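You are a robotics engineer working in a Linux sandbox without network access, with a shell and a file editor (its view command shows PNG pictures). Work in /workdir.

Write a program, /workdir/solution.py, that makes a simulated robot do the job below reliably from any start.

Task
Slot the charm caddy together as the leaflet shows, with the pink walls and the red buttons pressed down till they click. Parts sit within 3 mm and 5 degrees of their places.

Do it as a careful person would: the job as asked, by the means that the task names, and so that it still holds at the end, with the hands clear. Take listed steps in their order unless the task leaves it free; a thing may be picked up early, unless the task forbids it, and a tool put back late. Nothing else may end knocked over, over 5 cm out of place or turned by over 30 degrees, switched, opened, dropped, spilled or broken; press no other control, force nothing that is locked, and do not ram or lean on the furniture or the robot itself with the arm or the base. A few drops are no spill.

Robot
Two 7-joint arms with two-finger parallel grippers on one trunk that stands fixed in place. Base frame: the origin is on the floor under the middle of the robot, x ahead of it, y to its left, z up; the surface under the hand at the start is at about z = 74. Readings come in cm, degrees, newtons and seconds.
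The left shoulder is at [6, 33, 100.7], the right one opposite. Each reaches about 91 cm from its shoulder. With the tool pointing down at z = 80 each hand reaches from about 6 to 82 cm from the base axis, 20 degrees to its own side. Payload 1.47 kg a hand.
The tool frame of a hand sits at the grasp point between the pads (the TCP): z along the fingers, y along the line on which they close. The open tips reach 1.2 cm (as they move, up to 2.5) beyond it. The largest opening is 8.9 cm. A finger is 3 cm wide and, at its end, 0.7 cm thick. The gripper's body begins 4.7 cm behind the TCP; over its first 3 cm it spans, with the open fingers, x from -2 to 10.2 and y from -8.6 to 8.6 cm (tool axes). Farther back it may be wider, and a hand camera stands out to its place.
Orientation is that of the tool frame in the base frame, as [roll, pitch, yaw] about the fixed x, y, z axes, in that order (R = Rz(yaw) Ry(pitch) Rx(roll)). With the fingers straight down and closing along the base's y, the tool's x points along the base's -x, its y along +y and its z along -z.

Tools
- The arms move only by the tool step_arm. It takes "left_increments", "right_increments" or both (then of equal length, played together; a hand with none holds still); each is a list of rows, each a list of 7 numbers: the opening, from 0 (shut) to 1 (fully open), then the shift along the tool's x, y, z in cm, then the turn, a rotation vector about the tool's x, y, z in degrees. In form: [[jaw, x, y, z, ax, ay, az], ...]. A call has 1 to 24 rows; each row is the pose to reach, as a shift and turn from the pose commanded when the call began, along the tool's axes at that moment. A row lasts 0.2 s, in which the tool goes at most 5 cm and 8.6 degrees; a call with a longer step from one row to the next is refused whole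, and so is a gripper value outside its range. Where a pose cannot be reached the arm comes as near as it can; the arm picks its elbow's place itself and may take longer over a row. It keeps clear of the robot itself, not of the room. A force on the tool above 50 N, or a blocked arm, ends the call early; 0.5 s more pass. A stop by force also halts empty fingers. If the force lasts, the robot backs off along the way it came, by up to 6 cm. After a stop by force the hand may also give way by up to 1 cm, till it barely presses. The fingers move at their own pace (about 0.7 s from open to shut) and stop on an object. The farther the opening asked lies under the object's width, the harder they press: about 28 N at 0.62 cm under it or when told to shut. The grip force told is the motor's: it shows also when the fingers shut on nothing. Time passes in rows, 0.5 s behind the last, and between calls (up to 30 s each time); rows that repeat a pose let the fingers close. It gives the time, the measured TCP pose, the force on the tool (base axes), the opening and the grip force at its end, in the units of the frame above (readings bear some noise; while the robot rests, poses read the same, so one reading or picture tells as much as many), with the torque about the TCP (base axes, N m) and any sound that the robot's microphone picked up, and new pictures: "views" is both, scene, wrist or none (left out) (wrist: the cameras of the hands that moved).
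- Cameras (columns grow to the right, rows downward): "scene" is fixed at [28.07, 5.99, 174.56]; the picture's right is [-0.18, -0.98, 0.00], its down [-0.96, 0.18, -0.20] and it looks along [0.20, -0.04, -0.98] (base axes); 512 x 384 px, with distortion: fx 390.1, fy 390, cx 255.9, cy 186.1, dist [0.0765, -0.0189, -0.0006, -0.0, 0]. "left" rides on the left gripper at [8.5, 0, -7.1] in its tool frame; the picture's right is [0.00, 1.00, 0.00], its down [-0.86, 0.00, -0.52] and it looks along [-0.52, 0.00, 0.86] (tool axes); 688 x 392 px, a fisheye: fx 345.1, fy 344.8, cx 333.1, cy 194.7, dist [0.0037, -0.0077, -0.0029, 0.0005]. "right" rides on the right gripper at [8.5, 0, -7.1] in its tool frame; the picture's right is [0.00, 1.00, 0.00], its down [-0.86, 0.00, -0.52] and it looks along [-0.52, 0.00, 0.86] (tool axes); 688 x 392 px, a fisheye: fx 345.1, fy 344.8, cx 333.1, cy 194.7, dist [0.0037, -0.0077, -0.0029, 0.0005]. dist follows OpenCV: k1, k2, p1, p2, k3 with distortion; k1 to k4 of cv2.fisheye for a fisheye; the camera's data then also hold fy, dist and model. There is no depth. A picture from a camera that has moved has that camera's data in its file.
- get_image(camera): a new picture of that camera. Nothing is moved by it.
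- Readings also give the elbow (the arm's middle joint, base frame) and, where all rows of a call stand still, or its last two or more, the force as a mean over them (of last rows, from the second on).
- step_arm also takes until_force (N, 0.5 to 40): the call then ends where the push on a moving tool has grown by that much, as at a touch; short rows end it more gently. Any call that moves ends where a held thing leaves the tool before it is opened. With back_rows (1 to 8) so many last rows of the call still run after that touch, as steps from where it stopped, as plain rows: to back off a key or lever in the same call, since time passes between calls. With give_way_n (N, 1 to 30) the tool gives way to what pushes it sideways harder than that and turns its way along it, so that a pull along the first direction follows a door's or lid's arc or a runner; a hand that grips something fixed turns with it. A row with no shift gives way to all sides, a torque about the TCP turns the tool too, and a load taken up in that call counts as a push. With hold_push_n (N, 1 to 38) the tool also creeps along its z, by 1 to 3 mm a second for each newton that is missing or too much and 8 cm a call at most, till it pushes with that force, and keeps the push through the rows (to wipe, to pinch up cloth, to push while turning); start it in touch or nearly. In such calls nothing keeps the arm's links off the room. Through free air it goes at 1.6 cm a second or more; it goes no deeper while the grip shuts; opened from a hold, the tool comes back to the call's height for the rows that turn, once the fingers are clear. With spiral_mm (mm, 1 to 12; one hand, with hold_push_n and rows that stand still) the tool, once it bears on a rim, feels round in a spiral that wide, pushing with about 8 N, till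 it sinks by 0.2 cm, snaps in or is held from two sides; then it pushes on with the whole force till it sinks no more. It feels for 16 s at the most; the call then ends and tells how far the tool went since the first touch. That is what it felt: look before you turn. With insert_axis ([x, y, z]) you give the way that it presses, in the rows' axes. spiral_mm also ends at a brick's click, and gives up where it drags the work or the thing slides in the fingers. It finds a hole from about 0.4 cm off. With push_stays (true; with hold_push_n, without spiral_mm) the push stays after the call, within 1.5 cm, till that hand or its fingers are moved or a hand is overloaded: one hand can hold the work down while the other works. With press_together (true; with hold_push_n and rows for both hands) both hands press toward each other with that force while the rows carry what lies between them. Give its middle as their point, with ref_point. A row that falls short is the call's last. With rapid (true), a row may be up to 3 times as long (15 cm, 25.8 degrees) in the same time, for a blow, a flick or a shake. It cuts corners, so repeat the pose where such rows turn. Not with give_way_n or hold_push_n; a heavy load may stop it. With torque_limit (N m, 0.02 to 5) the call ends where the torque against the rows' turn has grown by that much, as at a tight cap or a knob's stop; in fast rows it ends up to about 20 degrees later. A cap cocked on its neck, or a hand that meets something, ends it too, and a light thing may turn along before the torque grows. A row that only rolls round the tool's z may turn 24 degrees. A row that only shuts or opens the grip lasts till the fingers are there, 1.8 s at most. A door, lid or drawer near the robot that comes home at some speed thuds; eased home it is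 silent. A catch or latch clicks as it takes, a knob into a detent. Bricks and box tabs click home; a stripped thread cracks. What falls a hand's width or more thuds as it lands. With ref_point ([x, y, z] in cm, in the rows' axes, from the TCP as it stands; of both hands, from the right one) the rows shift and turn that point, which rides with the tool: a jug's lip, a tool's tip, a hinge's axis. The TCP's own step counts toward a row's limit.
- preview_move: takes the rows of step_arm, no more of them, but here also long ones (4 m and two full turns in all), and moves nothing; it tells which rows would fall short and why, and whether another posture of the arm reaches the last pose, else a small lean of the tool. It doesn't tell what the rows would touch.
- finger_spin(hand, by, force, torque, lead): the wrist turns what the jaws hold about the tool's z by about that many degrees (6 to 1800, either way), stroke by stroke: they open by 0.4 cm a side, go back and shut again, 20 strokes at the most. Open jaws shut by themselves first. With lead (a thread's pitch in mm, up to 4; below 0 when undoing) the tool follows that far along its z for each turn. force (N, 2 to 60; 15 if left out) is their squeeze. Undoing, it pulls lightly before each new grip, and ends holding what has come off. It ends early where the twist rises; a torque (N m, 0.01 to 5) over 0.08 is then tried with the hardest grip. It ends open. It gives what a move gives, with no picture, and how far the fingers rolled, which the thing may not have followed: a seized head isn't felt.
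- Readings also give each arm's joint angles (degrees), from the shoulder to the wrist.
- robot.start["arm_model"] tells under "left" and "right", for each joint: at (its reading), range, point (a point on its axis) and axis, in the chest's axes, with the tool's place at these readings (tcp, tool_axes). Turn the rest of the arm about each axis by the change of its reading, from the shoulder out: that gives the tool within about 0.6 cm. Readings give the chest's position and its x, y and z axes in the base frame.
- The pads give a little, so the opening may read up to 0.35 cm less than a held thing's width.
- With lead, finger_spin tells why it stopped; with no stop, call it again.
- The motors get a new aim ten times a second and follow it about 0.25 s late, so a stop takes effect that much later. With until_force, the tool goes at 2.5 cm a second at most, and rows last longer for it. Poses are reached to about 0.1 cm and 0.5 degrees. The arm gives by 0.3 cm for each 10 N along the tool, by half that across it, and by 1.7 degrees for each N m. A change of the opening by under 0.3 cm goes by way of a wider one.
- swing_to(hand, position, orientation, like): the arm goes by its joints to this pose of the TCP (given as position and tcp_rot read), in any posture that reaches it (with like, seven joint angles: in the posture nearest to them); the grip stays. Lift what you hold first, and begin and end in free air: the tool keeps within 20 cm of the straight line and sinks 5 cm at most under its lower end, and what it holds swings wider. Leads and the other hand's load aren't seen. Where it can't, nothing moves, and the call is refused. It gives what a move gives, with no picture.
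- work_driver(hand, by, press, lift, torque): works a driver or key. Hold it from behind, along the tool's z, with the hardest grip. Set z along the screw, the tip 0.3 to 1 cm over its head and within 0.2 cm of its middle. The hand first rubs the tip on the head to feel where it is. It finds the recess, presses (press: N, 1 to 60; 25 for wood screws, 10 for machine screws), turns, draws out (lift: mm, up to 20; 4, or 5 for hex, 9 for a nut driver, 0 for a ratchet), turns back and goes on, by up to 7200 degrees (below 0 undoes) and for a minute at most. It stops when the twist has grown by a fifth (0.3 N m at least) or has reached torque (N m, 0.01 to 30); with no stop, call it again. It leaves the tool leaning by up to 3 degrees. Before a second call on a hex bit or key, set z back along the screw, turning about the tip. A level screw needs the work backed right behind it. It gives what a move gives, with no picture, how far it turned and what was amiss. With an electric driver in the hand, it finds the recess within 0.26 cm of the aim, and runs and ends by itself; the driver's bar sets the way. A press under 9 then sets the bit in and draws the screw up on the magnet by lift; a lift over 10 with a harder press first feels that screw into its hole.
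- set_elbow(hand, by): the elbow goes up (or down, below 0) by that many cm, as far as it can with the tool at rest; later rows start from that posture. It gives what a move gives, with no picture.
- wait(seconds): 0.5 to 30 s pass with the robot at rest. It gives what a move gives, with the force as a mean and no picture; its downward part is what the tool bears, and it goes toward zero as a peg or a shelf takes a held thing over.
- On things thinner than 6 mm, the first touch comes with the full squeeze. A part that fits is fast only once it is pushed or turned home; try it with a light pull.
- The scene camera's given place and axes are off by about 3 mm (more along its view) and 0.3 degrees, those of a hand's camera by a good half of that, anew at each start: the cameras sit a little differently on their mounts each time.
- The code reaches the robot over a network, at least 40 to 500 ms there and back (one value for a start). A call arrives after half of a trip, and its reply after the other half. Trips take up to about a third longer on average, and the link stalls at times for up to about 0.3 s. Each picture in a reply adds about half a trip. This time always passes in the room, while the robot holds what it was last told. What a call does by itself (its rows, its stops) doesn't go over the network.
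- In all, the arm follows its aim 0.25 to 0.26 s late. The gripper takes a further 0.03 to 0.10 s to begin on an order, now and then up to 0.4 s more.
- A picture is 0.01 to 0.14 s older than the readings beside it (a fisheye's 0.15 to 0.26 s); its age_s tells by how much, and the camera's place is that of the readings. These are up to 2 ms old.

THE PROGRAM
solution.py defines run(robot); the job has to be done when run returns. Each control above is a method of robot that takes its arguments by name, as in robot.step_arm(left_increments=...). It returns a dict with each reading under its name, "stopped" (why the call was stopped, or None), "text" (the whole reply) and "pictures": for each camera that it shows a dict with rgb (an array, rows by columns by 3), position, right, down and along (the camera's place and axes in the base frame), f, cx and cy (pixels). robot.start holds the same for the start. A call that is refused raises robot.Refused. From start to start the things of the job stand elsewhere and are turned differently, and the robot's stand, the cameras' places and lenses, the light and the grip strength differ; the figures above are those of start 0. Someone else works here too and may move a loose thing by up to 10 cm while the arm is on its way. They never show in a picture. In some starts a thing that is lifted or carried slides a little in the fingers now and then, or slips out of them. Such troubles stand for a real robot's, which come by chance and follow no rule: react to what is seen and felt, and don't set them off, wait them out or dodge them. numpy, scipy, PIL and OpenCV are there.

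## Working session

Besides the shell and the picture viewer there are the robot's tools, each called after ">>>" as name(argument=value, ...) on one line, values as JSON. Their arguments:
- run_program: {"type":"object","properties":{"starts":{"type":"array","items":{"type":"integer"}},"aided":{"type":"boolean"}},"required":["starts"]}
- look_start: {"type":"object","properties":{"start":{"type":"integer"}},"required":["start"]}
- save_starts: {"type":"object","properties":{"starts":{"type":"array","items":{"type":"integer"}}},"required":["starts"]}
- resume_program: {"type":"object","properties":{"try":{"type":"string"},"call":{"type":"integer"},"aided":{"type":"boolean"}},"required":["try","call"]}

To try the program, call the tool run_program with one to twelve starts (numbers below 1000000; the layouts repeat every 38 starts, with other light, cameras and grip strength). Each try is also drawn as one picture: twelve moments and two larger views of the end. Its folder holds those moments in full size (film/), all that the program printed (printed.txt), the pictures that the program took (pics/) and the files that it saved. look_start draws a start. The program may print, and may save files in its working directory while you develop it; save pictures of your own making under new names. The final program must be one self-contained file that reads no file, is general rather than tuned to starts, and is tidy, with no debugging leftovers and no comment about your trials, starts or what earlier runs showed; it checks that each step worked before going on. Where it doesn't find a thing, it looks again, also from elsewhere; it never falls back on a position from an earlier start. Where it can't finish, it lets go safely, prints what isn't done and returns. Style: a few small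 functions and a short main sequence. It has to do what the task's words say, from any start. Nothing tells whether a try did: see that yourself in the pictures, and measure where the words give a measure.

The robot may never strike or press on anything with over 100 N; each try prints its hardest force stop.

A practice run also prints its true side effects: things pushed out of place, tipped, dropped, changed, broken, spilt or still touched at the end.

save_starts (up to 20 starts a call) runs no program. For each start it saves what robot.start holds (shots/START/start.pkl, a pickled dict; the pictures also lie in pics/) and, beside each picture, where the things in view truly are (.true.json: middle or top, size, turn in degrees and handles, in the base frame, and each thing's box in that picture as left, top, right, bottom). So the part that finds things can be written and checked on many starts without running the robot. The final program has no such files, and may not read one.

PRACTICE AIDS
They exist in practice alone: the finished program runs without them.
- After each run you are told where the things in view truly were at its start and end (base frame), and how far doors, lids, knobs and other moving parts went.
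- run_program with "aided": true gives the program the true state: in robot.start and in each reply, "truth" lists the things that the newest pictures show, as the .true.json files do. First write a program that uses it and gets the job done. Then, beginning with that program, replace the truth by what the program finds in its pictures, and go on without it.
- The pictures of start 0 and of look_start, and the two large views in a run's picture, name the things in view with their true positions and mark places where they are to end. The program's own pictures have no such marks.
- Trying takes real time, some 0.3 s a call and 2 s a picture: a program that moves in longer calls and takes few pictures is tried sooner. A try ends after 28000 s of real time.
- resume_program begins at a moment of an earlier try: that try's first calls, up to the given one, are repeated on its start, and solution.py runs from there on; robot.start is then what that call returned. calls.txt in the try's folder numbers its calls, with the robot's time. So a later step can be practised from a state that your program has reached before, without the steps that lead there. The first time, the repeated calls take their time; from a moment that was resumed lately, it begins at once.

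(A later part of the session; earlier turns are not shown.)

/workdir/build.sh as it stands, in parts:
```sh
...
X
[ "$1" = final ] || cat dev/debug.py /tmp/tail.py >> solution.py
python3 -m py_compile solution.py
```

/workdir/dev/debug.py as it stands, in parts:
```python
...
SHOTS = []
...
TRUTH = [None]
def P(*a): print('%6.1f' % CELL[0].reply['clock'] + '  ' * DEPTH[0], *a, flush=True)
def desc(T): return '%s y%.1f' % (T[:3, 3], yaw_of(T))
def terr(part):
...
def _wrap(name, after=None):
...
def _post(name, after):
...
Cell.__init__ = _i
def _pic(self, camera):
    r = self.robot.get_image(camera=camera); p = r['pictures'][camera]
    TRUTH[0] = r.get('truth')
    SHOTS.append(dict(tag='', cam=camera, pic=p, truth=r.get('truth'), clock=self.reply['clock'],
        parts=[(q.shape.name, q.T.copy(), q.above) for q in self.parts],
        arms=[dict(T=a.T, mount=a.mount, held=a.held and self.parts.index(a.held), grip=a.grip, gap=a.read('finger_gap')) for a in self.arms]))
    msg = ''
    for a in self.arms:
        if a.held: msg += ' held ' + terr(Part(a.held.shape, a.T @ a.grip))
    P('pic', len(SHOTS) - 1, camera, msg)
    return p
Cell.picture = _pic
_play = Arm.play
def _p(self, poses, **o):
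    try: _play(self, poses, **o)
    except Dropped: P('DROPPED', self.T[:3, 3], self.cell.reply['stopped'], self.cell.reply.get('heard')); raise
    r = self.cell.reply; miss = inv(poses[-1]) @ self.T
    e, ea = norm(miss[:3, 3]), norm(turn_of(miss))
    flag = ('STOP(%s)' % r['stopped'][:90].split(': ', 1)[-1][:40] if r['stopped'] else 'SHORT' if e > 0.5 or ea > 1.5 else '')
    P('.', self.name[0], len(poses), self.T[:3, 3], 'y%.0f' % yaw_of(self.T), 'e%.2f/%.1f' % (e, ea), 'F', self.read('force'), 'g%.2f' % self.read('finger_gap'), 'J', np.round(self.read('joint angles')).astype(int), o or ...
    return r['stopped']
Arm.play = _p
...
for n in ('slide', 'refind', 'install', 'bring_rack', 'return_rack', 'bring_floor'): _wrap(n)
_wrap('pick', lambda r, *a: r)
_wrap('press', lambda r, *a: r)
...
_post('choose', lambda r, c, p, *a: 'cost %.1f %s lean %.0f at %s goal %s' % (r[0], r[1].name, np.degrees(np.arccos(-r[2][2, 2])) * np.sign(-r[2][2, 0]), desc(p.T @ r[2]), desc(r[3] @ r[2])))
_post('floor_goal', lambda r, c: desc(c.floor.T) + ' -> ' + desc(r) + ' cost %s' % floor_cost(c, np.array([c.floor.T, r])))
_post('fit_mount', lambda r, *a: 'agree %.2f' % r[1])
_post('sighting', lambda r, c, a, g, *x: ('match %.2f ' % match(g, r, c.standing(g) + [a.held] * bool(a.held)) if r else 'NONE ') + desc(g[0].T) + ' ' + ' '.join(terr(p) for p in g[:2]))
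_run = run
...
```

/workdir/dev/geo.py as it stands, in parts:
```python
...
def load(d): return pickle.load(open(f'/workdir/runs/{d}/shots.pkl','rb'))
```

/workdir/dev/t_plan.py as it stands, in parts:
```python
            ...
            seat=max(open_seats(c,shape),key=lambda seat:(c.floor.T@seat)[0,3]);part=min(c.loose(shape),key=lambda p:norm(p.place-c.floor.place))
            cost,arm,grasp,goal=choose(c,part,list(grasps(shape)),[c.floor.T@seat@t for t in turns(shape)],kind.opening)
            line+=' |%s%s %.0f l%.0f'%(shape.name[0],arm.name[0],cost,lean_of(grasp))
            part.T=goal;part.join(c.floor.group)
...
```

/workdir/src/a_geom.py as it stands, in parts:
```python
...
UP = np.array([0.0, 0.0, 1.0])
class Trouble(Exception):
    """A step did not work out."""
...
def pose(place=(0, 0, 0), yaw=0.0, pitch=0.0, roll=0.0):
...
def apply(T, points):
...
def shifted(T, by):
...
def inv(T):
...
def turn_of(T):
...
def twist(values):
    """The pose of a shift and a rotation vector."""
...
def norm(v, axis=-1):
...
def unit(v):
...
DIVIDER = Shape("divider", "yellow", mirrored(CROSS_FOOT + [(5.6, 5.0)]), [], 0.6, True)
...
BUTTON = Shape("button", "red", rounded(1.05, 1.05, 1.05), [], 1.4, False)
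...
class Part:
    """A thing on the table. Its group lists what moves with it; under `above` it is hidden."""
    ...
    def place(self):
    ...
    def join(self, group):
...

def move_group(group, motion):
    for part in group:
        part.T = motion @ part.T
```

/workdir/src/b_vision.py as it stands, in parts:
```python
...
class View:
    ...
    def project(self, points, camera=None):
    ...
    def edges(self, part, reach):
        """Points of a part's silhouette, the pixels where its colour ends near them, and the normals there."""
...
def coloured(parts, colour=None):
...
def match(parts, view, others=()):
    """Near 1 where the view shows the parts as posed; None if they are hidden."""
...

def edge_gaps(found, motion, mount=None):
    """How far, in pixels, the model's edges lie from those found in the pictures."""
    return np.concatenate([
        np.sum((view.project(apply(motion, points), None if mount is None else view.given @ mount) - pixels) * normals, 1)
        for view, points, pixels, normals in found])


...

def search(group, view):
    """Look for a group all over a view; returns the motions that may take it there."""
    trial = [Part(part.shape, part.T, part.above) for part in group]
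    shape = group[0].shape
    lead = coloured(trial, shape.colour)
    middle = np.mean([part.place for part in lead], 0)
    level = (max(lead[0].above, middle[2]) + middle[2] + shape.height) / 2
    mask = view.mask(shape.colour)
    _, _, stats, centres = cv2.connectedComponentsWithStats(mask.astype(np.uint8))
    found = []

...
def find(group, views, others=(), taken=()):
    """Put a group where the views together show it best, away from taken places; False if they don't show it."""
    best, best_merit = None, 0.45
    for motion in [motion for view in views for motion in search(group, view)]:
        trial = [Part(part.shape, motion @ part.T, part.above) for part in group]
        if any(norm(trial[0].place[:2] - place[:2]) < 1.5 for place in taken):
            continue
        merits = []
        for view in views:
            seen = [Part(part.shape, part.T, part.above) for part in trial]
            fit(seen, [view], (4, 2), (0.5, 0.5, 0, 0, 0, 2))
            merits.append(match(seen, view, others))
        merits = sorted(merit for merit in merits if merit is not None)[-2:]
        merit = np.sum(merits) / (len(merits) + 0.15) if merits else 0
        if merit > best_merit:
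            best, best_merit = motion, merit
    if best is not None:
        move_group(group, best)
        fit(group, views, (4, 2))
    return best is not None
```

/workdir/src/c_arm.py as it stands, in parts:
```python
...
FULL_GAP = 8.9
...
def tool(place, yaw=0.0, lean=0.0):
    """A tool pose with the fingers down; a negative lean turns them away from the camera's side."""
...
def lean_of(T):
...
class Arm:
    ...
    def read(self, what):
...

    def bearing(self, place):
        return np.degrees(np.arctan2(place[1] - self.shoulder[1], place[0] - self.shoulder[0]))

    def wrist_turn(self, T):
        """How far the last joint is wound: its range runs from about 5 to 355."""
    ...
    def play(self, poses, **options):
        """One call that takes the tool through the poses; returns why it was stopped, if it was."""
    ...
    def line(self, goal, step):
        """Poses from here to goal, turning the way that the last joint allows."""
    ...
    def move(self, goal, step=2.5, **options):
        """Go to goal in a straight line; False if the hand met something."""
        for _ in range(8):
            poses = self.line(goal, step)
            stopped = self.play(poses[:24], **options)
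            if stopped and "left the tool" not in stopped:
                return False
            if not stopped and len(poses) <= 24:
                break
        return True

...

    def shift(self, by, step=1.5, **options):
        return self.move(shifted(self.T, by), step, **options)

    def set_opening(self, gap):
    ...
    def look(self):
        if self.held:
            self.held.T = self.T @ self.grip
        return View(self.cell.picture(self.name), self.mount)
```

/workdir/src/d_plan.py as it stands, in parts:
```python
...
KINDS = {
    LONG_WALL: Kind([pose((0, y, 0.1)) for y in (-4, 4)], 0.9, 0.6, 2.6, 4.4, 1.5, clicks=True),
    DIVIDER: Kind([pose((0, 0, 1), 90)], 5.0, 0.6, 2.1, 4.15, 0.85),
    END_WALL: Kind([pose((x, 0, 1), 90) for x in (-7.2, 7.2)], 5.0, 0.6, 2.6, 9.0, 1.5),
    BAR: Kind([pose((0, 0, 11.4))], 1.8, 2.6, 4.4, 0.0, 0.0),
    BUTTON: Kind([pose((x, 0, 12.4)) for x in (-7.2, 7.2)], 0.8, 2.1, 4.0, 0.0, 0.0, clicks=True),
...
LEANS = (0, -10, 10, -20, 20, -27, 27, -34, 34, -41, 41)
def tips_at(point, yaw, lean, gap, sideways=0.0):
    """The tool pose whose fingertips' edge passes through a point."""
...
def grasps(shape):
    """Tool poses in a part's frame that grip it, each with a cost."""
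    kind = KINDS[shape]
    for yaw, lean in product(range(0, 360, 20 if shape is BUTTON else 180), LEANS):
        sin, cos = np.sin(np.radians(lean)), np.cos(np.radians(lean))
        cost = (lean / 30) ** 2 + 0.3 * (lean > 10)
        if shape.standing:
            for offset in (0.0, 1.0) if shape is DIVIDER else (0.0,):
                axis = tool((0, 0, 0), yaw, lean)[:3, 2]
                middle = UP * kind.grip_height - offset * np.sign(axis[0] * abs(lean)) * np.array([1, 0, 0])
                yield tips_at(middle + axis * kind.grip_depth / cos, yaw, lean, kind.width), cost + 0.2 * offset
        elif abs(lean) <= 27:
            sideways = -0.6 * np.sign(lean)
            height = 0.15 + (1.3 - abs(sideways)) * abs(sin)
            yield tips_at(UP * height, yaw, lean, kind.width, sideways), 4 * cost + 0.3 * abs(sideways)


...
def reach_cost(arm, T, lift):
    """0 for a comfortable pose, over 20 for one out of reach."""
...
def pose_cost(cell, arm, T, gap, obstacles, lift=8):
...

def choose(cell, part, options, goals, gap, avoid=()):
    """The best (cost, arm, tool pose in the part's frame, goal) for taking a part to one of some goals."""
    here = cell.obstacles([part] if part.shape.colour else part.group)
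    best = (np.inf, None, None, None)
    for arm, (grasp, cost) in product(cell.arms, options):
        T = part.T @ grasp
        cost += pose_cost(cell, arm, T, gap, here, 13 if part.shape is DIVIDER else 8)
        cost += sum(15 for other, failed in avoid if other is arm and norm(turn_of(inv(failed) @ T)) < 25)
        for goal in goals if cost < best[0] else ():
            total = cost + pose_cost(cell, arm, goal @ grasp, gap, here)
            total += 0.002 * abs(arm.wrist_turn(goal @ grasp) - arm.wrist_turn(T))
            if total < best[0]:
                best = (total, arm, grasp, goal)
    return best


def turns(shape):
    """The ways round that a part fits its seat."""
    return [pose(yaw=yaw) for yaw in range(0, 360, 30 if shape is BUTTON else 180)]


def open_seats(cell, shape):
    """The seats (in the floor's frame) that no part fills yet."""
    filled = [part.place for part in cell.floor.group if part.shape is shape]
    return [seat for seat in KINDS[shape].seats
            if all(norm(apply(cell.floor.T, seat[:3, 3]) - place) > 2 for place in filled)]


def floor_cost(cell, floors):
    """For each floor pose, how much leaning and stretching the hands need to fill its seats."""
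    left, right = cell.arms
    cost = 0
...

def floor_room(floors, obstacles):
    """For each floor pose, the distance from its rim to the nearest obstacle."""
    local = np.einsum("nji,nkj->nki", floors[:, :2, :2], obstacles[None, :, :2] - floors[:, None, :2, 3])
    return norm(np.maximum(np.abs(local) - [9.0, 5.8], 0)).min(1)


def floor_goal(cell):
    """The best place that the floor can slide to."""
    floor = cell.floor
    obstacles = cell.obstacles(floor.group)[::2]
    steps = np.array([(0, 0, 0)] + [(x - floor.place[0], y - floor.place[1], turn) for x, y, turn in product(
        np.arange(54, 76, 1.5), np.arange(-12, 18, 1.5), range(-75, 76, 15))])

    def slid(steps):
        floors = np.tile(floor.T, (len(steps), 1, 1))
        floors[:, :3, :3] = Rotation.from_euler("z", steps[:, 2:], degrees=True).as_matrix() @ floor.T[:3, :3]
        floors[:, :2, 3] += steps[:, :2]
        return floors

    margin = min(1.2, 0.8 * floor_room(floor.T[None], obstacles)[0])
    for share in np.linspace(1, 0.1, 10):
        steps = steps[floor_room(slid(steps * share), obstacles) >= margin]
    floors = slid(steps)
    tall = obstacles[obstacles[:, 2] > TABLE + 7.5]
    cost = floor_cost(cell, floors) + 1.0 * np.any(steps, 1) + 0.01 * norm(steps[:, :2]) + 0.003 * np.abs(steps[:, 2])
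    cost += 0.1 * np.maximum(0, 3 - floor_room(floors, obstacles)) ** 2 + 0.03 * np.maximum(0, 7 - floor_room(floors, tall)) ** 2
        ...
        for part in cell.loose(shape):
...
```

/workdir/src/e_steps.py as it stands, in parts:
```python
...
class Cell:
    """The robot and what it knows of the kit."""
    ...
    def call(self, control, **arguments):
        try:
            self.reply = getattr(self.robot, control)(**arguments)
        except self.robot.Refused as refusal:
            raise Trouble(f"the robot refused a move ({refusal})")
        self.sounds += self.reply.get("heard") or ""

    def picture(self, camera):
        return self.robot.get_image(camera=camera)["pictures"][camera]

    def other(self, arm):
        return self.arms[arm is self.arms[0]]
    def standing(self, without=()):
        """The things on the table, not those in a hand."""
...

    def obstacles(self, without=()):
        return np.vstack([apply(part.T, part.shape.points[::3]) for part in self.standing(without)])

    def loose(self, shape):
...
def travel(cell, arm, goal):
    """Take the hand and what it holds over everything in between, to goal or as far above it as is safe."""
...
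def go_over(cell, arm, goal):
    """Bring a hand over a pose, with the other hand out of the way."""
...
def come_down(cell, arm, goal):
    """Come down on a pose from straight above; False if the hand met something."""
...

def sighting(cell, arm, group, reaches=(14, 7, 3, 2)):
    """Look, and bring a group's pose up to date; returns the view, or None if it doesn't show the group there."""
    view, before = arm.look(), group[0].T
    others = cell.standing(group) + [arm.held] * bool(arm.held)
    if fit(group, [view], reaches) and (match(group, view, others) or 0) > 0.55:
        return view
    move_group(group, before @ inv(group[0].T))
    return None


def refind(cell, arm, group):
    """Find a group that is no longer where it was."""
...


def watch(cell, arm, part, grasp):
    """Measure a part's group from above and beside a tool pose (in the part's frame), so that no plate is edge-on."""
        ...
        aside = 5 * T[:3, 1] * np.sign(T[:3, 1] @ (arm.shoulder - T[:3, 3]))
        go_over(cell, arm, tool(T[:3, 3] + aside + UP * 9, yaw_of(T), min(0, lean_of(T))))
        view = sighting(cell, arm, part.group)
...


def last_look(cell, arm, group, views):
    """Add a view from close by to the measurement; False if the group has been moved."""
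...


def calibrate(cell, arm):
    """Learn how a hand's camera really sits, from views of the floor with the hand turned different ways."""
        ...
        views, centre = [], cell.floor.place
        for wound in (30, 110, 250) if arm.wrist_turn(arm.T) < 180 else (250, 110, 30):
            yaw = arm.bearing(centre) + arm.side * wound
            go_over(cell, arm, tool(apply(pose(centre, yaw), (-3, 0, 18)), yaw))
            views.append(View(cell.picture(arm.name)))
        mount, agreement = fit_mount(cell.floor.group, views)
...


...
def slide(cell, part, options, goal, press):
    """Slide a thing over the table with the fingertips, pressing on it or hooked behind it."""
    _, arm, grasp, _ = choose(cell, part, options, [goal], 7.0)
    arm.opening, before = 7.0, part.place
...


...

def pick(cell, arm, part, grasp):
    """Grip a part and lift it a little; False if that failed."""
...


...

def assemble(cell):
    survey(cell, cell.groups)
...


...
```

View /workdir/v/a.png

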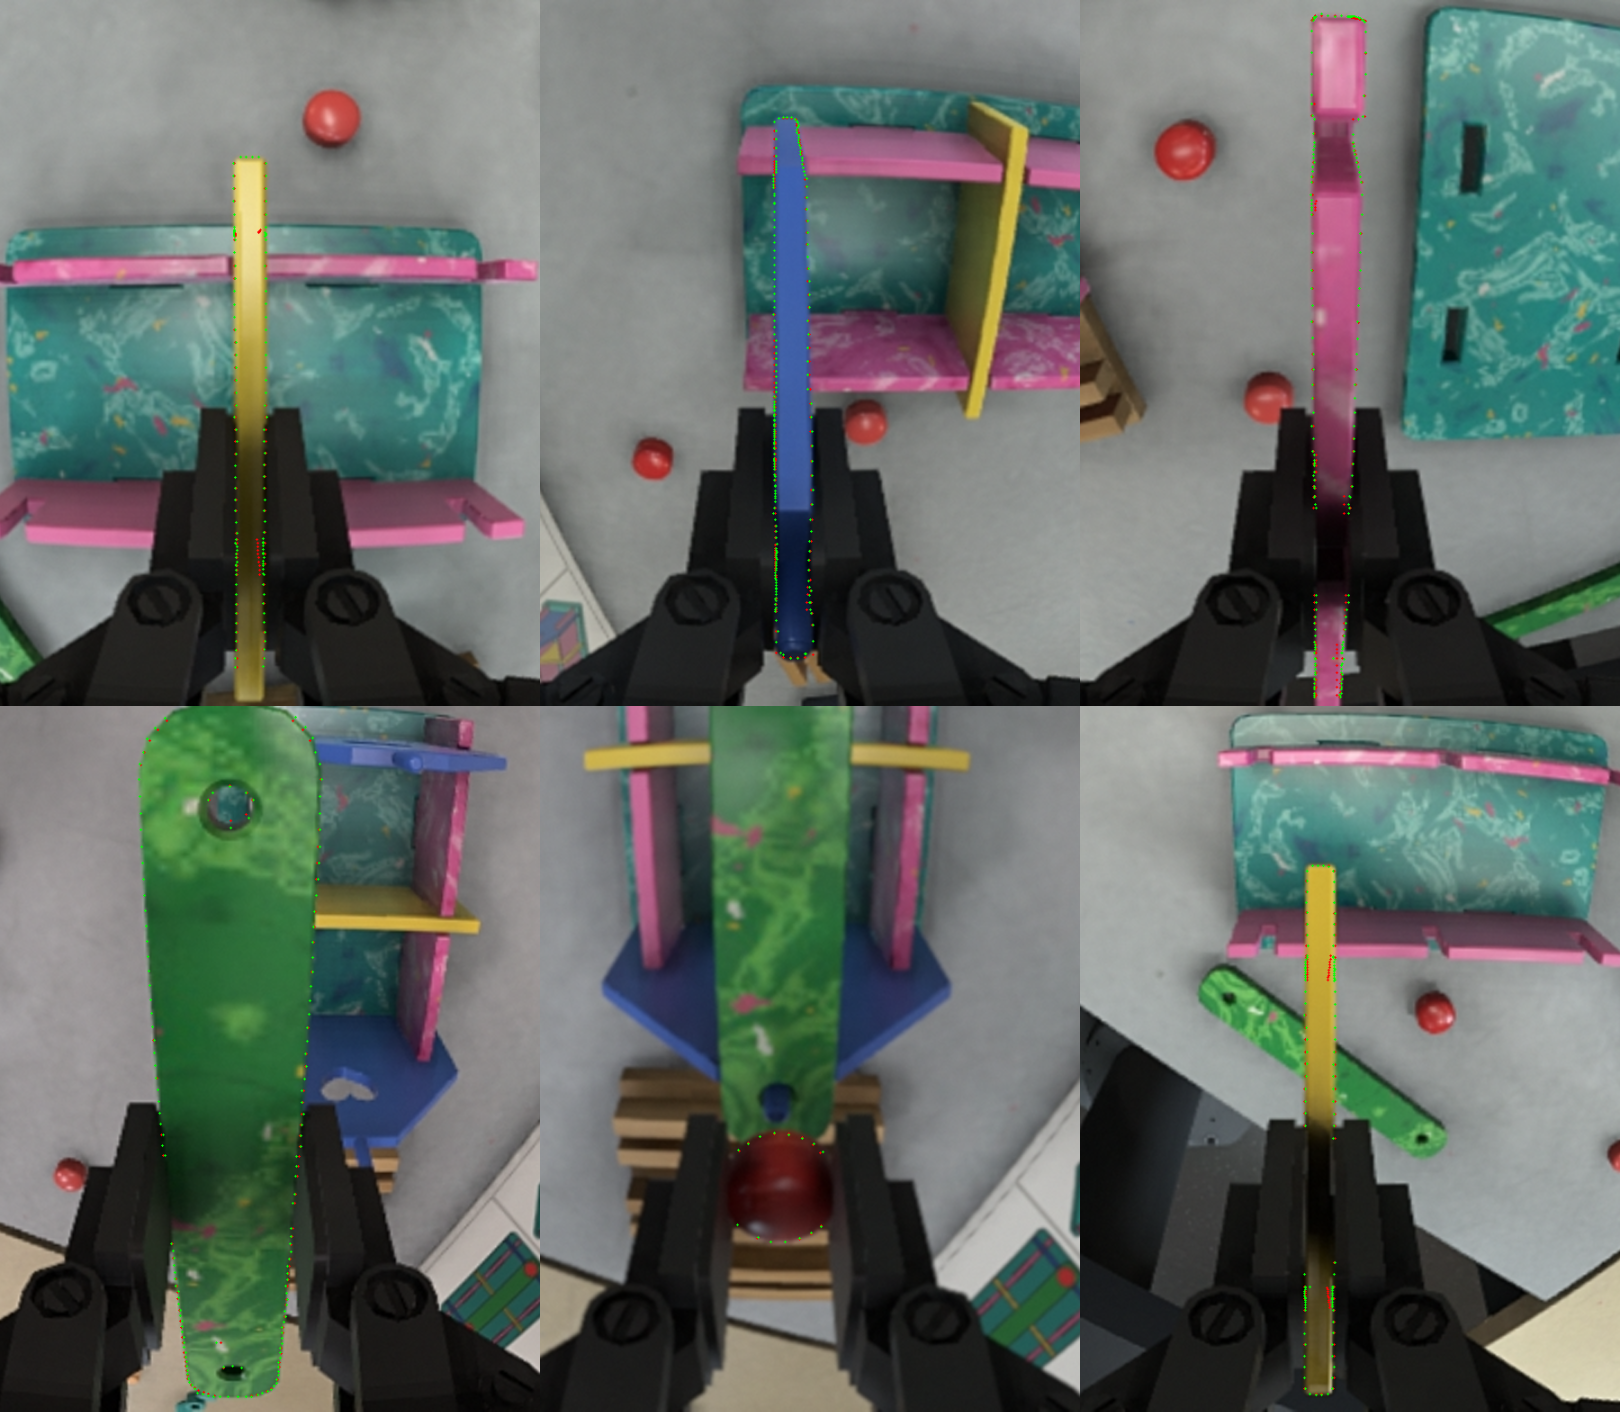

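```bash
cd /workdir && python3 - <<'E'
def sub(f, a, b):
    s=open(f).read(); assert a in s, (f,a); open(f,'w').write(s.replace(a,b,1))
def between(f, a, b, new):
    s=open(f).read(); i=s.index(a); j=s.index(b,i) if b else len(s); open(f,'w').write(s[:i]+new+s[j:])
f='src/a_geom.py'
sub(f,'''def move_group(''','''def copies(parts, motion=np.eye(4)):
    return [Part(part.shape, motion @ part.T, part.above) for part in parts]


def move_group(''')
f='src/b_vision.py'
between(f,'def edge_gaps','def search','''def edge_gaps(found, reach, motion, mount=None):
    """How far, in pixels, the model's edges lie from those found in the pictures; stray ones count for less."""
    gaps = np.concatenate([
        np.sum((view.project(apply(motion, points), None if mount is None else view.given @ mount) - pixels) * normals, 1)
        for view, points, pixels, normals in found])
    scale = max(0.6, reach / 3)
    return scale * np.sign(gaps) * np.sqrt(np.log1p((gaps / scale) ** 2))


LEVEL = (30, 30, 0, 0, 0, 90)


def fit(parts, views, reaches=(10, 5, 2.5, 2), play=LEVEL):
    """Move the parts as one until their edges lie on the pictures' edges; returns how many do.

    play: how far they may shift along and turn about the first part's axes.
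    """
    free = np.flatnonzero(play[:5] if parts[0].shape is BUTTON else play)
    spread, moved, close = np.array(play, float)[free], np.zeros(len(free)), 0
    for reach in reaches:
        frame = parts[0].T
        found = [(view, *view.edges(part, reach)) for view in views for part in coloured(parts)]
        if sum(len(item[1]) for item in found) < 10:
            return 0

        def motion(values):
            return frame @ twist(values @ np.eye(6)[free]) @ inv(frame)

        result = least_squares(lambda x: np.append(edge_gaps(found, reach, motion(x)), (moved + x) / spread),
                               0 * moved, max_nfev=15, ftol=1e-4)
        moved, close = moved + result.x, int(np.sum(np.abs(result.fun[:-len(free)]) < 0.7))
        move_group(parts, motion(result.x))
    return close


def fit_mount(parts, views):
    """Find how a hand's camera sits from several views of the same parts; also returns the share of edges that agree."""
    mount = np.zeros(6)
    for reach in (12, 6, 3, 2, 2):
        frame = parts[0].T
        found = [(view, *view.edges(part, reach)) for view in views for part in coloured(parts)]

        def motion(x):
            return frame @ pose((x[6], x[7], 0), x[8]) @ inv(frame)

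        result = least_squares(lambda x: np.append(edge_gaps(found, reach, motion(x), twist(x)) + x[9], x[:6] / 0.1),
                               np.append(mount, np.zeros(4)), max_nfev=20, ftol=1e-4)
        mount = result.x[:6]
        move_group(parts, motion(result.x))
        for view in views:
            view.camera = view.given @ twist(mount)
    return twist(mount), np.mean(np.abs(result.fun) < 0.7)


''')
sub(f,"trial = [Part(part.shape, part.T, part.above) for part in group]","trial = copies(group)")
sub(f,"trial = [Part(part.shape, motion @ part.T, part.above) for part in group]","trial = copies(group, motion)")
sub(f,"seen = [Part(part.shape, part.T, part.above) for part in trial]","seen = copies(trial)")

f='src/c_arm.py'
sub(f,'''            poses = self.line(goal, step)
            stopped''','''            poses = self.line(goal, step)
            poses += poses[-1:] * 2
            stopped''')
sub(f,'''    def shift(self''','''    def load(self):
        """The weight that the tool bears."""
        self.cell.call("wait", seconds=1.5)
        return -self.read("force")[2]

    def shift(self''')
sub(f,'''        if self.held:
            self.held.T = self.T @ self.grip
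        return View''','''        return View''')

f='src/d_plan.py'
sub(f,"0.3 * (lean > 10)","0.3 * (lean < -10)")
between(f,'def choose(','def turns','''def choose(cell, part, options, goals, gap, avoid=()):
    """The best (arm, tool pose in the part's frame, goal) for taking a part to one of some goals."""
    here = cell.obstacles([part] if part.shape.colour else part.group)
    best, least = None, np.inf
    for (grasp, cost), arm in product(sorted(options, key=lambda option: option[1]), cell.arms):
        T = part.T @ grasp
        cost += 0.02 * max(0, 5 - arm.side * T[1, 3])
        cost += sum(15 for other, failed in avoid if other is arm and norm(turn_of(inv(failed) @ T)) < 25)
        if cost + reach_cost(arm, T, 8) < least:
            cost += pose_cost(cell, arm, T, gap, here, 13 if part.shape is DIVIDER else 8)
            for goal in goals:
                total = cost + 0.002 * abs(arm.wrist_turn(goal @ grasp) - arm.wrist_turn(T))
                total += pose_cost(cell, arm, goal @ grasp, gap, here) if total < least else 0
                if total < least:
                    best, least = (arm, grasp, goal), total
    return best


def lookout(cell, arm, place):
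    """A pose from which an arm's camera sees the face of a part at place, clear of the other arm."""
    obstacles, busy = cell.obstacles(), cell.other(arm).footprint(cell.other(arm).T)

    def cost(T):
        facing = abs(unit(T[:2, 2]) @ place[:2, 1])
        apart = norm(arm.footprint(T)[:, None] - busy).min()
        return pose_cost(cell, arm, T, FULL_GAP, obstacles, 0) + 12 * (1 - facing) ** 2 + 0.3 * max(0, 23 - apart) ** 2

    return min((tool(apply(pose((*place[:2, 3], 98), yaw), (-25, 0, 0)), yaw, -27) for yaw in range(0, 360, 10)), key=cost)


''')
between(f,'def floor_room','def floor_goal','''def floor_room(floors, obstacles):
    """For each floor pose, the distance from its rim to the nearest obstacle."""
    points = np.unique(np.round(obstacles[:, :2] * 2) / 2, axis=0)
    beyond = [np.maximum(np.abs(floors[:, :2, i] @ points.T - np.sum(floors[:, :2, i] * floors[:, :2, 3], 1)[:, None]) - half, 0)
              for i, half in enumerate((9.0, 5.8))]
    return np.hypot(*beyond).min(1)


''')
sub(f,"cell.obstacles(floor.group)[::2]","cell.obstacles(floor.group)")
sub('src/c_arm.py','''    def bearing(self''','''    def footprint(self, T):
        """Points along the arm as seen from above, with the tool at T."""
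        wrist = T[:2, 3] - 24.7 * T[:2, 2]
        return np.vstack([np.linspace(self.shoulder[:2], wrist, 12), T[:2, 3]])

    def bearing(self''')

f='src/e_steps.py'
sub(f,'''    def picture(self, camera):
        return self.robot.get_image(camera=camera)["pictures"][camera]
''','''    def picture(self, camera):
        self.call("get_image", camera=camera)
        return self.reply["pictures"][camera]
''')
sub(f,'''            self.reply = getattr(self.robot, control)(**arguments)
        except self.robot.Refused as refusal:
            raise Trouble(f"the robot refused a move ({refusal})")
        self.sounds += self.reply.get("heard") or ""
''','''            reply = getattr(self.robot, control)(**arguments)
        except self.robot.Refused as refusal:
            raise Trouble(f"the robot refused a move ({refusal})")
        self.reply = {**self.reply, **reply}
        self.sounds += reply.get("heard") or ""
''')
sub(f,'''    def obstacles(self''','''    def carried(self):
        return [Part(arm.held.shape, arm.T @ arm.grip) for arm in self.arms if arm.held]

    def obstacles(self''')
between(f,'def sighting(','def refind','''def sighting(cell, arm, group, reaches=(14, 7, 3, 2)):
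    """Look, and bring a group's pose up to date; returns the view, or None if it doesn't show the group there."""
    view, trial = arm.look(), copies(group)
    if fit(trial, [view], reaches) and (match(trial, view, cell.standing(group) + cell.carried()) or 0) > 0.55:
        move_group(group, trial[0].T @ inv(group[0].T))
        return view
    return None


''')
sub(f,"min(0, lean_of(T))","max(0, lean_of(T))")
between(f,'def last_look(','def calibrate','''def watch_floor(cell, arm, seat):
    """Measure the floor and what is on it from the side of a seat, with an arm that holds nothing."""
    arm.opening = FULL_GAP
    for _ in range(4):
        T = lookout(cell, arm, cell.floor.T @ seat)
        if norm(T[:3, 3] - arm.T[:3, 3]) > 6:
            travel(cell, arm, T)
        view = sighting(cell, arm, cell.floor.group)
        if view:
            return view
        refind(cell, arm, cell.floor.group)
    raise Trouble("the floor is not seen clearly")


def measure_grip(cell, arm, side):
    """Correct the held part's pose in the hand if a side view shows that it has slid."""
    seen = copies(cell.floor.group)
    fit(seen, [side], (4, 2))
    expected = seen[0].T @ inv(cell.floor.T) @ arm.T @ arm.grip
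    held = Part(arm.held.shape, expected)
    if held.shape is not BUTTON and fit([held], [side], (14, 7, 3, 2), (0.5, 0, 1, 0, 5, 0)) > 40:
        slid = inv(expected) @ held.T
        if norm(slid[:3, 3]) > 0.25 or norm(turn_of(slid)) > 1:
            arm.grip = arm.grip @ slid


''')
sub(f,'''        for wound in (30, 110, 250) if arm.wrist_turn(arm.T) < 180 else (250, 110, 30):
            yaw = arm.bearing(centre) + arm.side * wound
            go_over(cell, arm, tool(apply(pose(centre, yaw), (-3, 0, 18)), yaw))
''','''        stations = [(30, (-8, 0, 24)), (110, (0, -7, 13)), (250, (0, 7, 13))]
        for wound, offset in stations if arm.wrist_turn(arm.T) < 180 else stations[::-1]:
            yaw = arm.bearing(centre) + arm.side * wound
            go_over(cell, arm, tool(apply(pose(centre, yaw), offset), yaw))
''')
sub(f,"    _, arm, grasp, _ = choose(cell, part, options, [goal], 7.0)","    arm, grasp, _ = choose(cell, part, options, [goal], 7.0)")
between(f,'def pick(','def assemble','''def take_aim(cell, arm, part, grasp):
    """Bring the open fingers just over a part and measure it; False if it has been moved meanwhile."""
    planned = part.place
    views = [watch(cell, arm, part, grasp)]
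    fit([part], views, (8, 4, 2), (2, 0.3, 0, 0, 0, 2))
    if norm(part.place - planned) > 2 or not come_down(cell, arm, shifted(part.T @ grasp, UP * 4)):
        return False
    if lean_of(grasp) > -12:
        planned = part.place
        views.append(sighting(cell, arm, [part]))
        if views[1] is None or norm(part.place - planned) > 0.7:
            return False
        fit([part], views, (3, 2))
    return arm.move(shifted(part.T @ grasp, UP * 3.5), until_force=4)


def grip(arm, part, grasp):
    """Close the fingers on a part that they are over; False if they meet something or miss it."""
    kind = KINDS[part.shape]
    if arm.move(part.T @ grasp, 0.6, until_force=4):
        arm.set_opening(0.0)
        if abs(arm.read("finger_gap") - kind.width) < 0.25:
            arm.held, arm.grip = part, inv(grasp)
            arm.grip[[0, 2], 3] = apply(inv(arm.T), part.place)[[0, 2]]
            return True
        arm.set_opening(kind.opening)
    return False


def lower(arm, place, entry):
    """Lower the held part into a place that it enters at some height; returns how high over it it stops."""
    goal = place @ inv(arm.grip)
    arm.move(shifted(goal, UP * (entry + 0.8)), until_force=4)
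    arm.move(shifted(goal, -UP * 0.5), 0.3, until_force=6)
    return arm.T[2, 3] - goal[2, 3]


def hover(cell, arm, seat):
    """Hold a part just over its seat, with the floor and the grip measured; False if that failed."""
    floor, other = cell.floor, cell.other(arm)
    for height in (KINDS[arm.held.shape].entry + 5, KINDS[arm.held.shape].entry + 1.4):
        planned = floor.place
        free = come_down(cell, arm, shifted(floor.T @ seat @ inv(arm.grip), UP * height))
        side = watch_floor(cell, other, seat)
        if not free or norm(floor.place - planned) > 1.2:
            return False
        fit(floor.group, [side, arm.look()], (4, 2))
        measure_grip(cell, arm, side)
    return True


def insert(cell, arm, seat):
    """Put the held part into its seat (in the floor's frame); returns how high it stays, None if it isn't in."""
    kind = KINDS[arm.held.shape]
    for nudge in [(0, 0), (0, 0), (0, 0), (0.25, 0), (-0.25, 0), (0, 0.25), (0, -0.25)]:
        if not hover(cell, arm, seat):
            arm.shift(UP * 4)
            continue
        cell.sounds = ""
        height = lower(arm, cell.floor.T @ seat @ pose((*nudge, 0)), kind.entry)
        if kind.clicks and height < kind.entry - 0.2:
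            arm.shift(-UP * 1.5, 0.3, until_force=12)
        if "snap" in cell.sounds or height < min(1.5, kind.entry - 0.3):
            return height
        arm.shift(UP * 1.5, 0.5)
        if arm.load() > 1.7:
            arm.shift(-UP * 1.5, 0.3, until_force=6)
            return height
        arm.shift(UP * (kind.entry + 3 - height), 0.8)
    return None


def release(arm):
    opening, arm.held = KINDS[arm.held.shape].opening, None
    arm.set_opening(opening)
    arm.shift(UP * 6)


def put_back(cell, arm):
    """Set the held part down where it was taken from."""
    come_down(cell, arm, shifted(arm.held.T @ inv(arm.grip), UP * 4))
    lower(arm, arm.held.T, 2.0)
    release(arm)


def press(cell, part):
    """Press a part home with the shut fingertips; returns how high it then stands over its seat."""
    options = [(tips_at(UP * part.shape.height, yaw, lean, 0.0, -1.2 * np.sign(lean)), (lean / 10) ** 2)
               for yaw, lean in product((0, 180), LEANS[:7])]
    arm, grasp, _ = choose(cell, part, options, [part.T], 0.0)
    arm.opening, T = 0.0, part.T @ grasp
    come_down(cell, arm, shifted(T, UP * (KINDS[part.shape].entry + 1)))
    for force in (4, 20):
        arm.move(shifted(T, -UP * 2), 0.3, until_force=force)
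    height = arm.T[2, 3] - T[2, 3]
    arm.shift(UP * 5)
    return height


def confirm(cell, part, height, side_arm):
    """Make sure that a part just let go sits in its seat, pressed home if need be."""
    def clicked():
        return "snap" in cell.sounds or not KINDS[part.shape].clicks

    for _ in range(2):
        if height > 0.25 or not clicked():
            height = press(cell, part)
    if height > 0.35 or not clicked():
        raise Trouble(f"the {part.shape.name} has not gone home")


def install(cell, shape):
    """Fit one part of a kind into a free seat."""
    kind, floor, avoid = KINDS[shape], cell.floor, []
    for _ in range(10):
        seat = max(open_seats(cell, shape), key=lambda seat: (floor.T @ seat)[0, 3])
        part = min(cell.loose(shape), key=lambda part: norm(part.place - floor.place))
        arm, grasp, goal = choose(cell, part, grasps(shape), [floor.T @ seat @ turn for turn in turns(shape)], kind.opening, avoid)
        seat, arm.opening = inv(floor.T) @ goal, kind.opening
        if not take_aim(cell, arm, part, grasp):
            continue
        if not grip(arm, part, grasp):
            avoid.append((arm, part.T @ grasp))
            continue
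        try:
            arm.shift(UP * 3, 0.8)
            height = insert(cell, arm, seat)
            if height is None:
                put_back(cell, arm)
                continue
        except Dropped:
            release(arm)
            continue
        release(arm)
        part.T, part.above = floor.T @ seat, 0.0
        part.join(floor.group)
        return confirm(cell, part, height, cell.other(arm))
    raise Trouble(f"the {shape.name} could not be fitted")


''')
f='dev/debug.py'
between(f,'def _pic(','_play = ','''def _pic(self, camera):
    self.call('get_image', camera=camera); r = self.reply; p = r['pictures'][camera]
    TRUTH[0] = r.get('truth')
    SHOTS.append(dict(tag='', cam=camera, pic=p, truth=r.get('truth'), clock=self.reply['clock'],
        parts=[(q.shape.name, q.T.copy(), q.above) for q in self.parts], placed=[self.parts.index(q) for q in self.floor.group],
        arms=[dict(T=a.T, mount=a.mount, held=a.held and self.parts.index(a.held), grip=a.grip, gap=a.read('finger_gap')) for a in self.arms]))
    P('pic', len(SHOTS) - 1, camera, herr(self))
    return p
def herr(c): return ''.join(' held ' + terr(p) for p in c.carried())
Cell.picture = _pic
''')
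between(f,"_wrap('pick'","_post('floor_goal'",'''_wrap('take_aim', lambda r, c, a, p, *x: str(r) + terr(p))
_wrap('press', lambda r, *a: r)
_post('grip', lambda r, *a: str(r))
_wrap('put_back')
_post('lower', lambda r, *a: '%.2f' % r)
_post('lookout', lambda r, c, a, p: desc(r) + ' facing %.2f apart %.0f' % (abs(unit(r[:2, 2]) @ p[:2, 1]), norm(a.footprint(r)[:, None] - c.other(a).footprint(c.other(a).T)).min()))
_mg = measure_grip
def measure_grip(cell, arm, side):
    g = arm.grip; _mg(cell, arm, side); d = inv(g) @ arm.grip
    P('measure_grip', 'SLID %s %s' % (d[:3, 3], turn_of(d)) if norm(d - np.eye(4), None) > 1e-6 else 'same', herr(cell), terr(cell.floor))
_call = Cell.call
def _c(self, control, **a):
    _call(self, control, **a)
    if control == 'set_elbow': P(control, a['hand'], self.reply[a['hand'] + '_joint angles'], self.reply['stopped'])
    if control == 'wait': P(control, self.reply['text'][:400])
    if control == 'get_image' and not SHOTS: P(sorted(self.robot.get_image(camera='scene')))
Cell.call = _c
_wrap('insert', lambda r, *a: r)
_post('choose', lambda r, c, p, *a: '%s lean %.0f at %s goal %s' % (r[0].name, lean_of(r[1]), desc(p.T @ r[1]), desc(r[2] @ r[1])))
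''')
sub(f,"c.standing(g) + [a.held] * bool(a.held)","c.standing(g) + c.carried()")
sub(f,"r.get('heard', ''))\n    return r['stopped']","self.sounds[n0:], tr(self.cell))\n    return r['stopped']")
sub(f,"    try: _play(self","    n0 = len(self.cell.sounds)\n    try: _play(self")
sub(f,"self.sounds[n0:]","self.cell.sounds[n0:]")
sub(f,"_play = Arm.play","def tr(c):\n    TRUTH[0] = c.reply.get('truth'); return herr(c)\n_play = Arm.play")
s=open('dev/t_plan.py').read()
s=s.replace("cost,arm,grasp,goal=","arm,grasp,goal=").replace("line+=' |%s%s %.0f l%.0f'%(shape.name[0],arm.name[0],cost,","ob=c.obstacles([part]);cost=pose_cost(c,arm,part.T@grasp,kind.opening,ob)+pose_cost(c,arm,goal@grasp,kind.opening,ob)\n            line+=' |%s%s %.0f l%.0f'%(shape.name[0],arm.name[0],cost,").replace("t0))","t0),flush=True)")
open('dev/t_plan.py','w').write(s)
E
./build.sh; timeout 200 python3 dev/t_plan.py
```

```text
s0 (64,3,169)->(64,3,169) [0.8 0.8] |ll 1 l0 |ll 1 l0 |dr 17 l27 |er 0 l20 |er 0 l0 |hl 0 l0 |bl 1 l10 |bl 0 l0 15s
s1 (69,4,117)->(62,2,117) [2. 0.] |ll 1 l0 |ll 1 l0 |dr 17 l27 |er 0 l0 |er 0 l0 |hl 0 l0 |br 0 l0 |br 0 l0 10s
s2 (62,4,-32)->(62,4,-32) [0.1 0.1] |ll 1 l0 |ll 1 l0 |dr 17 l27 |er 0 l10 |er 0 l0 |hl 0 l0 |bl 0 l10 |br 0 l0 19s
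s3 (61,2,96)->(61,2,96) [0.1 0.1] |ll 1 l0 |ll 1 l0 |dr 17 l27 |er 0 l0 |er 0 l0 |hl 0 l0 |br 0 l0 |bl 0 l0 15s
s4 (60,3,-99)->(60,3,-99) [0.1 0.1] |ll 1 l0 |ll 1 l0 |dr 17 l27 |er 0 l10 |er 0 l0 |hl 0 l0 |bl 1 l0 |br 1 l0 10s
s5 (60,8,-53)->(60,8,-53) [0.2 0.2] |ll 1 l0 |ll 1 l0 |dr 17 l27 |er 0 l0 |er 0 l0 |hl 0 l0 |bl 0 l0 |bl 0 l0 14s
s6 (59,11,-7)->(59,11,-7) [1.1 1.1] |ll 1 l0 |ll 1 l0 |dr 17 l27 |el 0 l0 |er 0 l0 |hl 0 l0 |bl 0 l0 |br 0 l10 13s
s7 (62,-2,-89)->(62,-2,-89) [0.2 0.2] |ll 1 l0 |ll 4 l-10 |dr 17 l27 |er 0 l0 |er 0 l0 |hl 1 l0 |bl 1 l20 |br 1 l10 9s
s8 (58,-5,-2)->(58,-5,-2) [0. 0.] |ll 1 l0 |ll 1 l0 |dr 17 l27 |er 0 l0 |er 0 l0 |hl 0 l0 |br 1 l0 |br 0 l0 9s
s9 (60,5,-61)->(57,4,-61) [0.1 0. ] |ll 1 l0 |ll 1 l0 |dr 17 l27 |er 0 l0 |er 0 l0 |hl 14 l20 |bl 1 l0 |br 0 l0 7s
s10 (70,-6,-68)->(58,-12,-68) [7.2 0.1] |ll 13 l20 |ll 203 l34 |dr 17 l27 |er 0 l0 |er 0 l0 |hl 0 l10 |br 1 l-10 |bl 0 l0 7s
s11 (66,9,89)->(62,6,104) [1.5 0.1] |ll 1 l0 |ll 1 l0 |dr 17 l27 |er 0 l0 |er 0 l10 |hr 0 l0 |bl 0 l0 |bl 0 l0 20s
s12 (64,12,-90)->(54,3,-105) [2. 0.] |ll 1 l0 |ll 1 l0 |dr 17 l27 |er 0 l0 |er 0 l10 |hl 0 l0 |br 1 l0 |bl 0 l10 9s
s13 (59,7,-90)->(59,7,-90) [0.6 0.6] |ll 1 l0 |ll 1 l0 |dr 17 l27 |er 0 l10 |er 0 l0 |hl 0 l0 |bl 0 l10 |br 0 l0 9s
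s14 (62,-0,-98)->(62,-0,-98) [0.2 0.2] |ll 1 l0 |ll 1 l0 |dr 17 l27 |er 0 l10 |er 0 l0 |hl 0 l0 |bl 0 l0 |br 0 l0 12s
```

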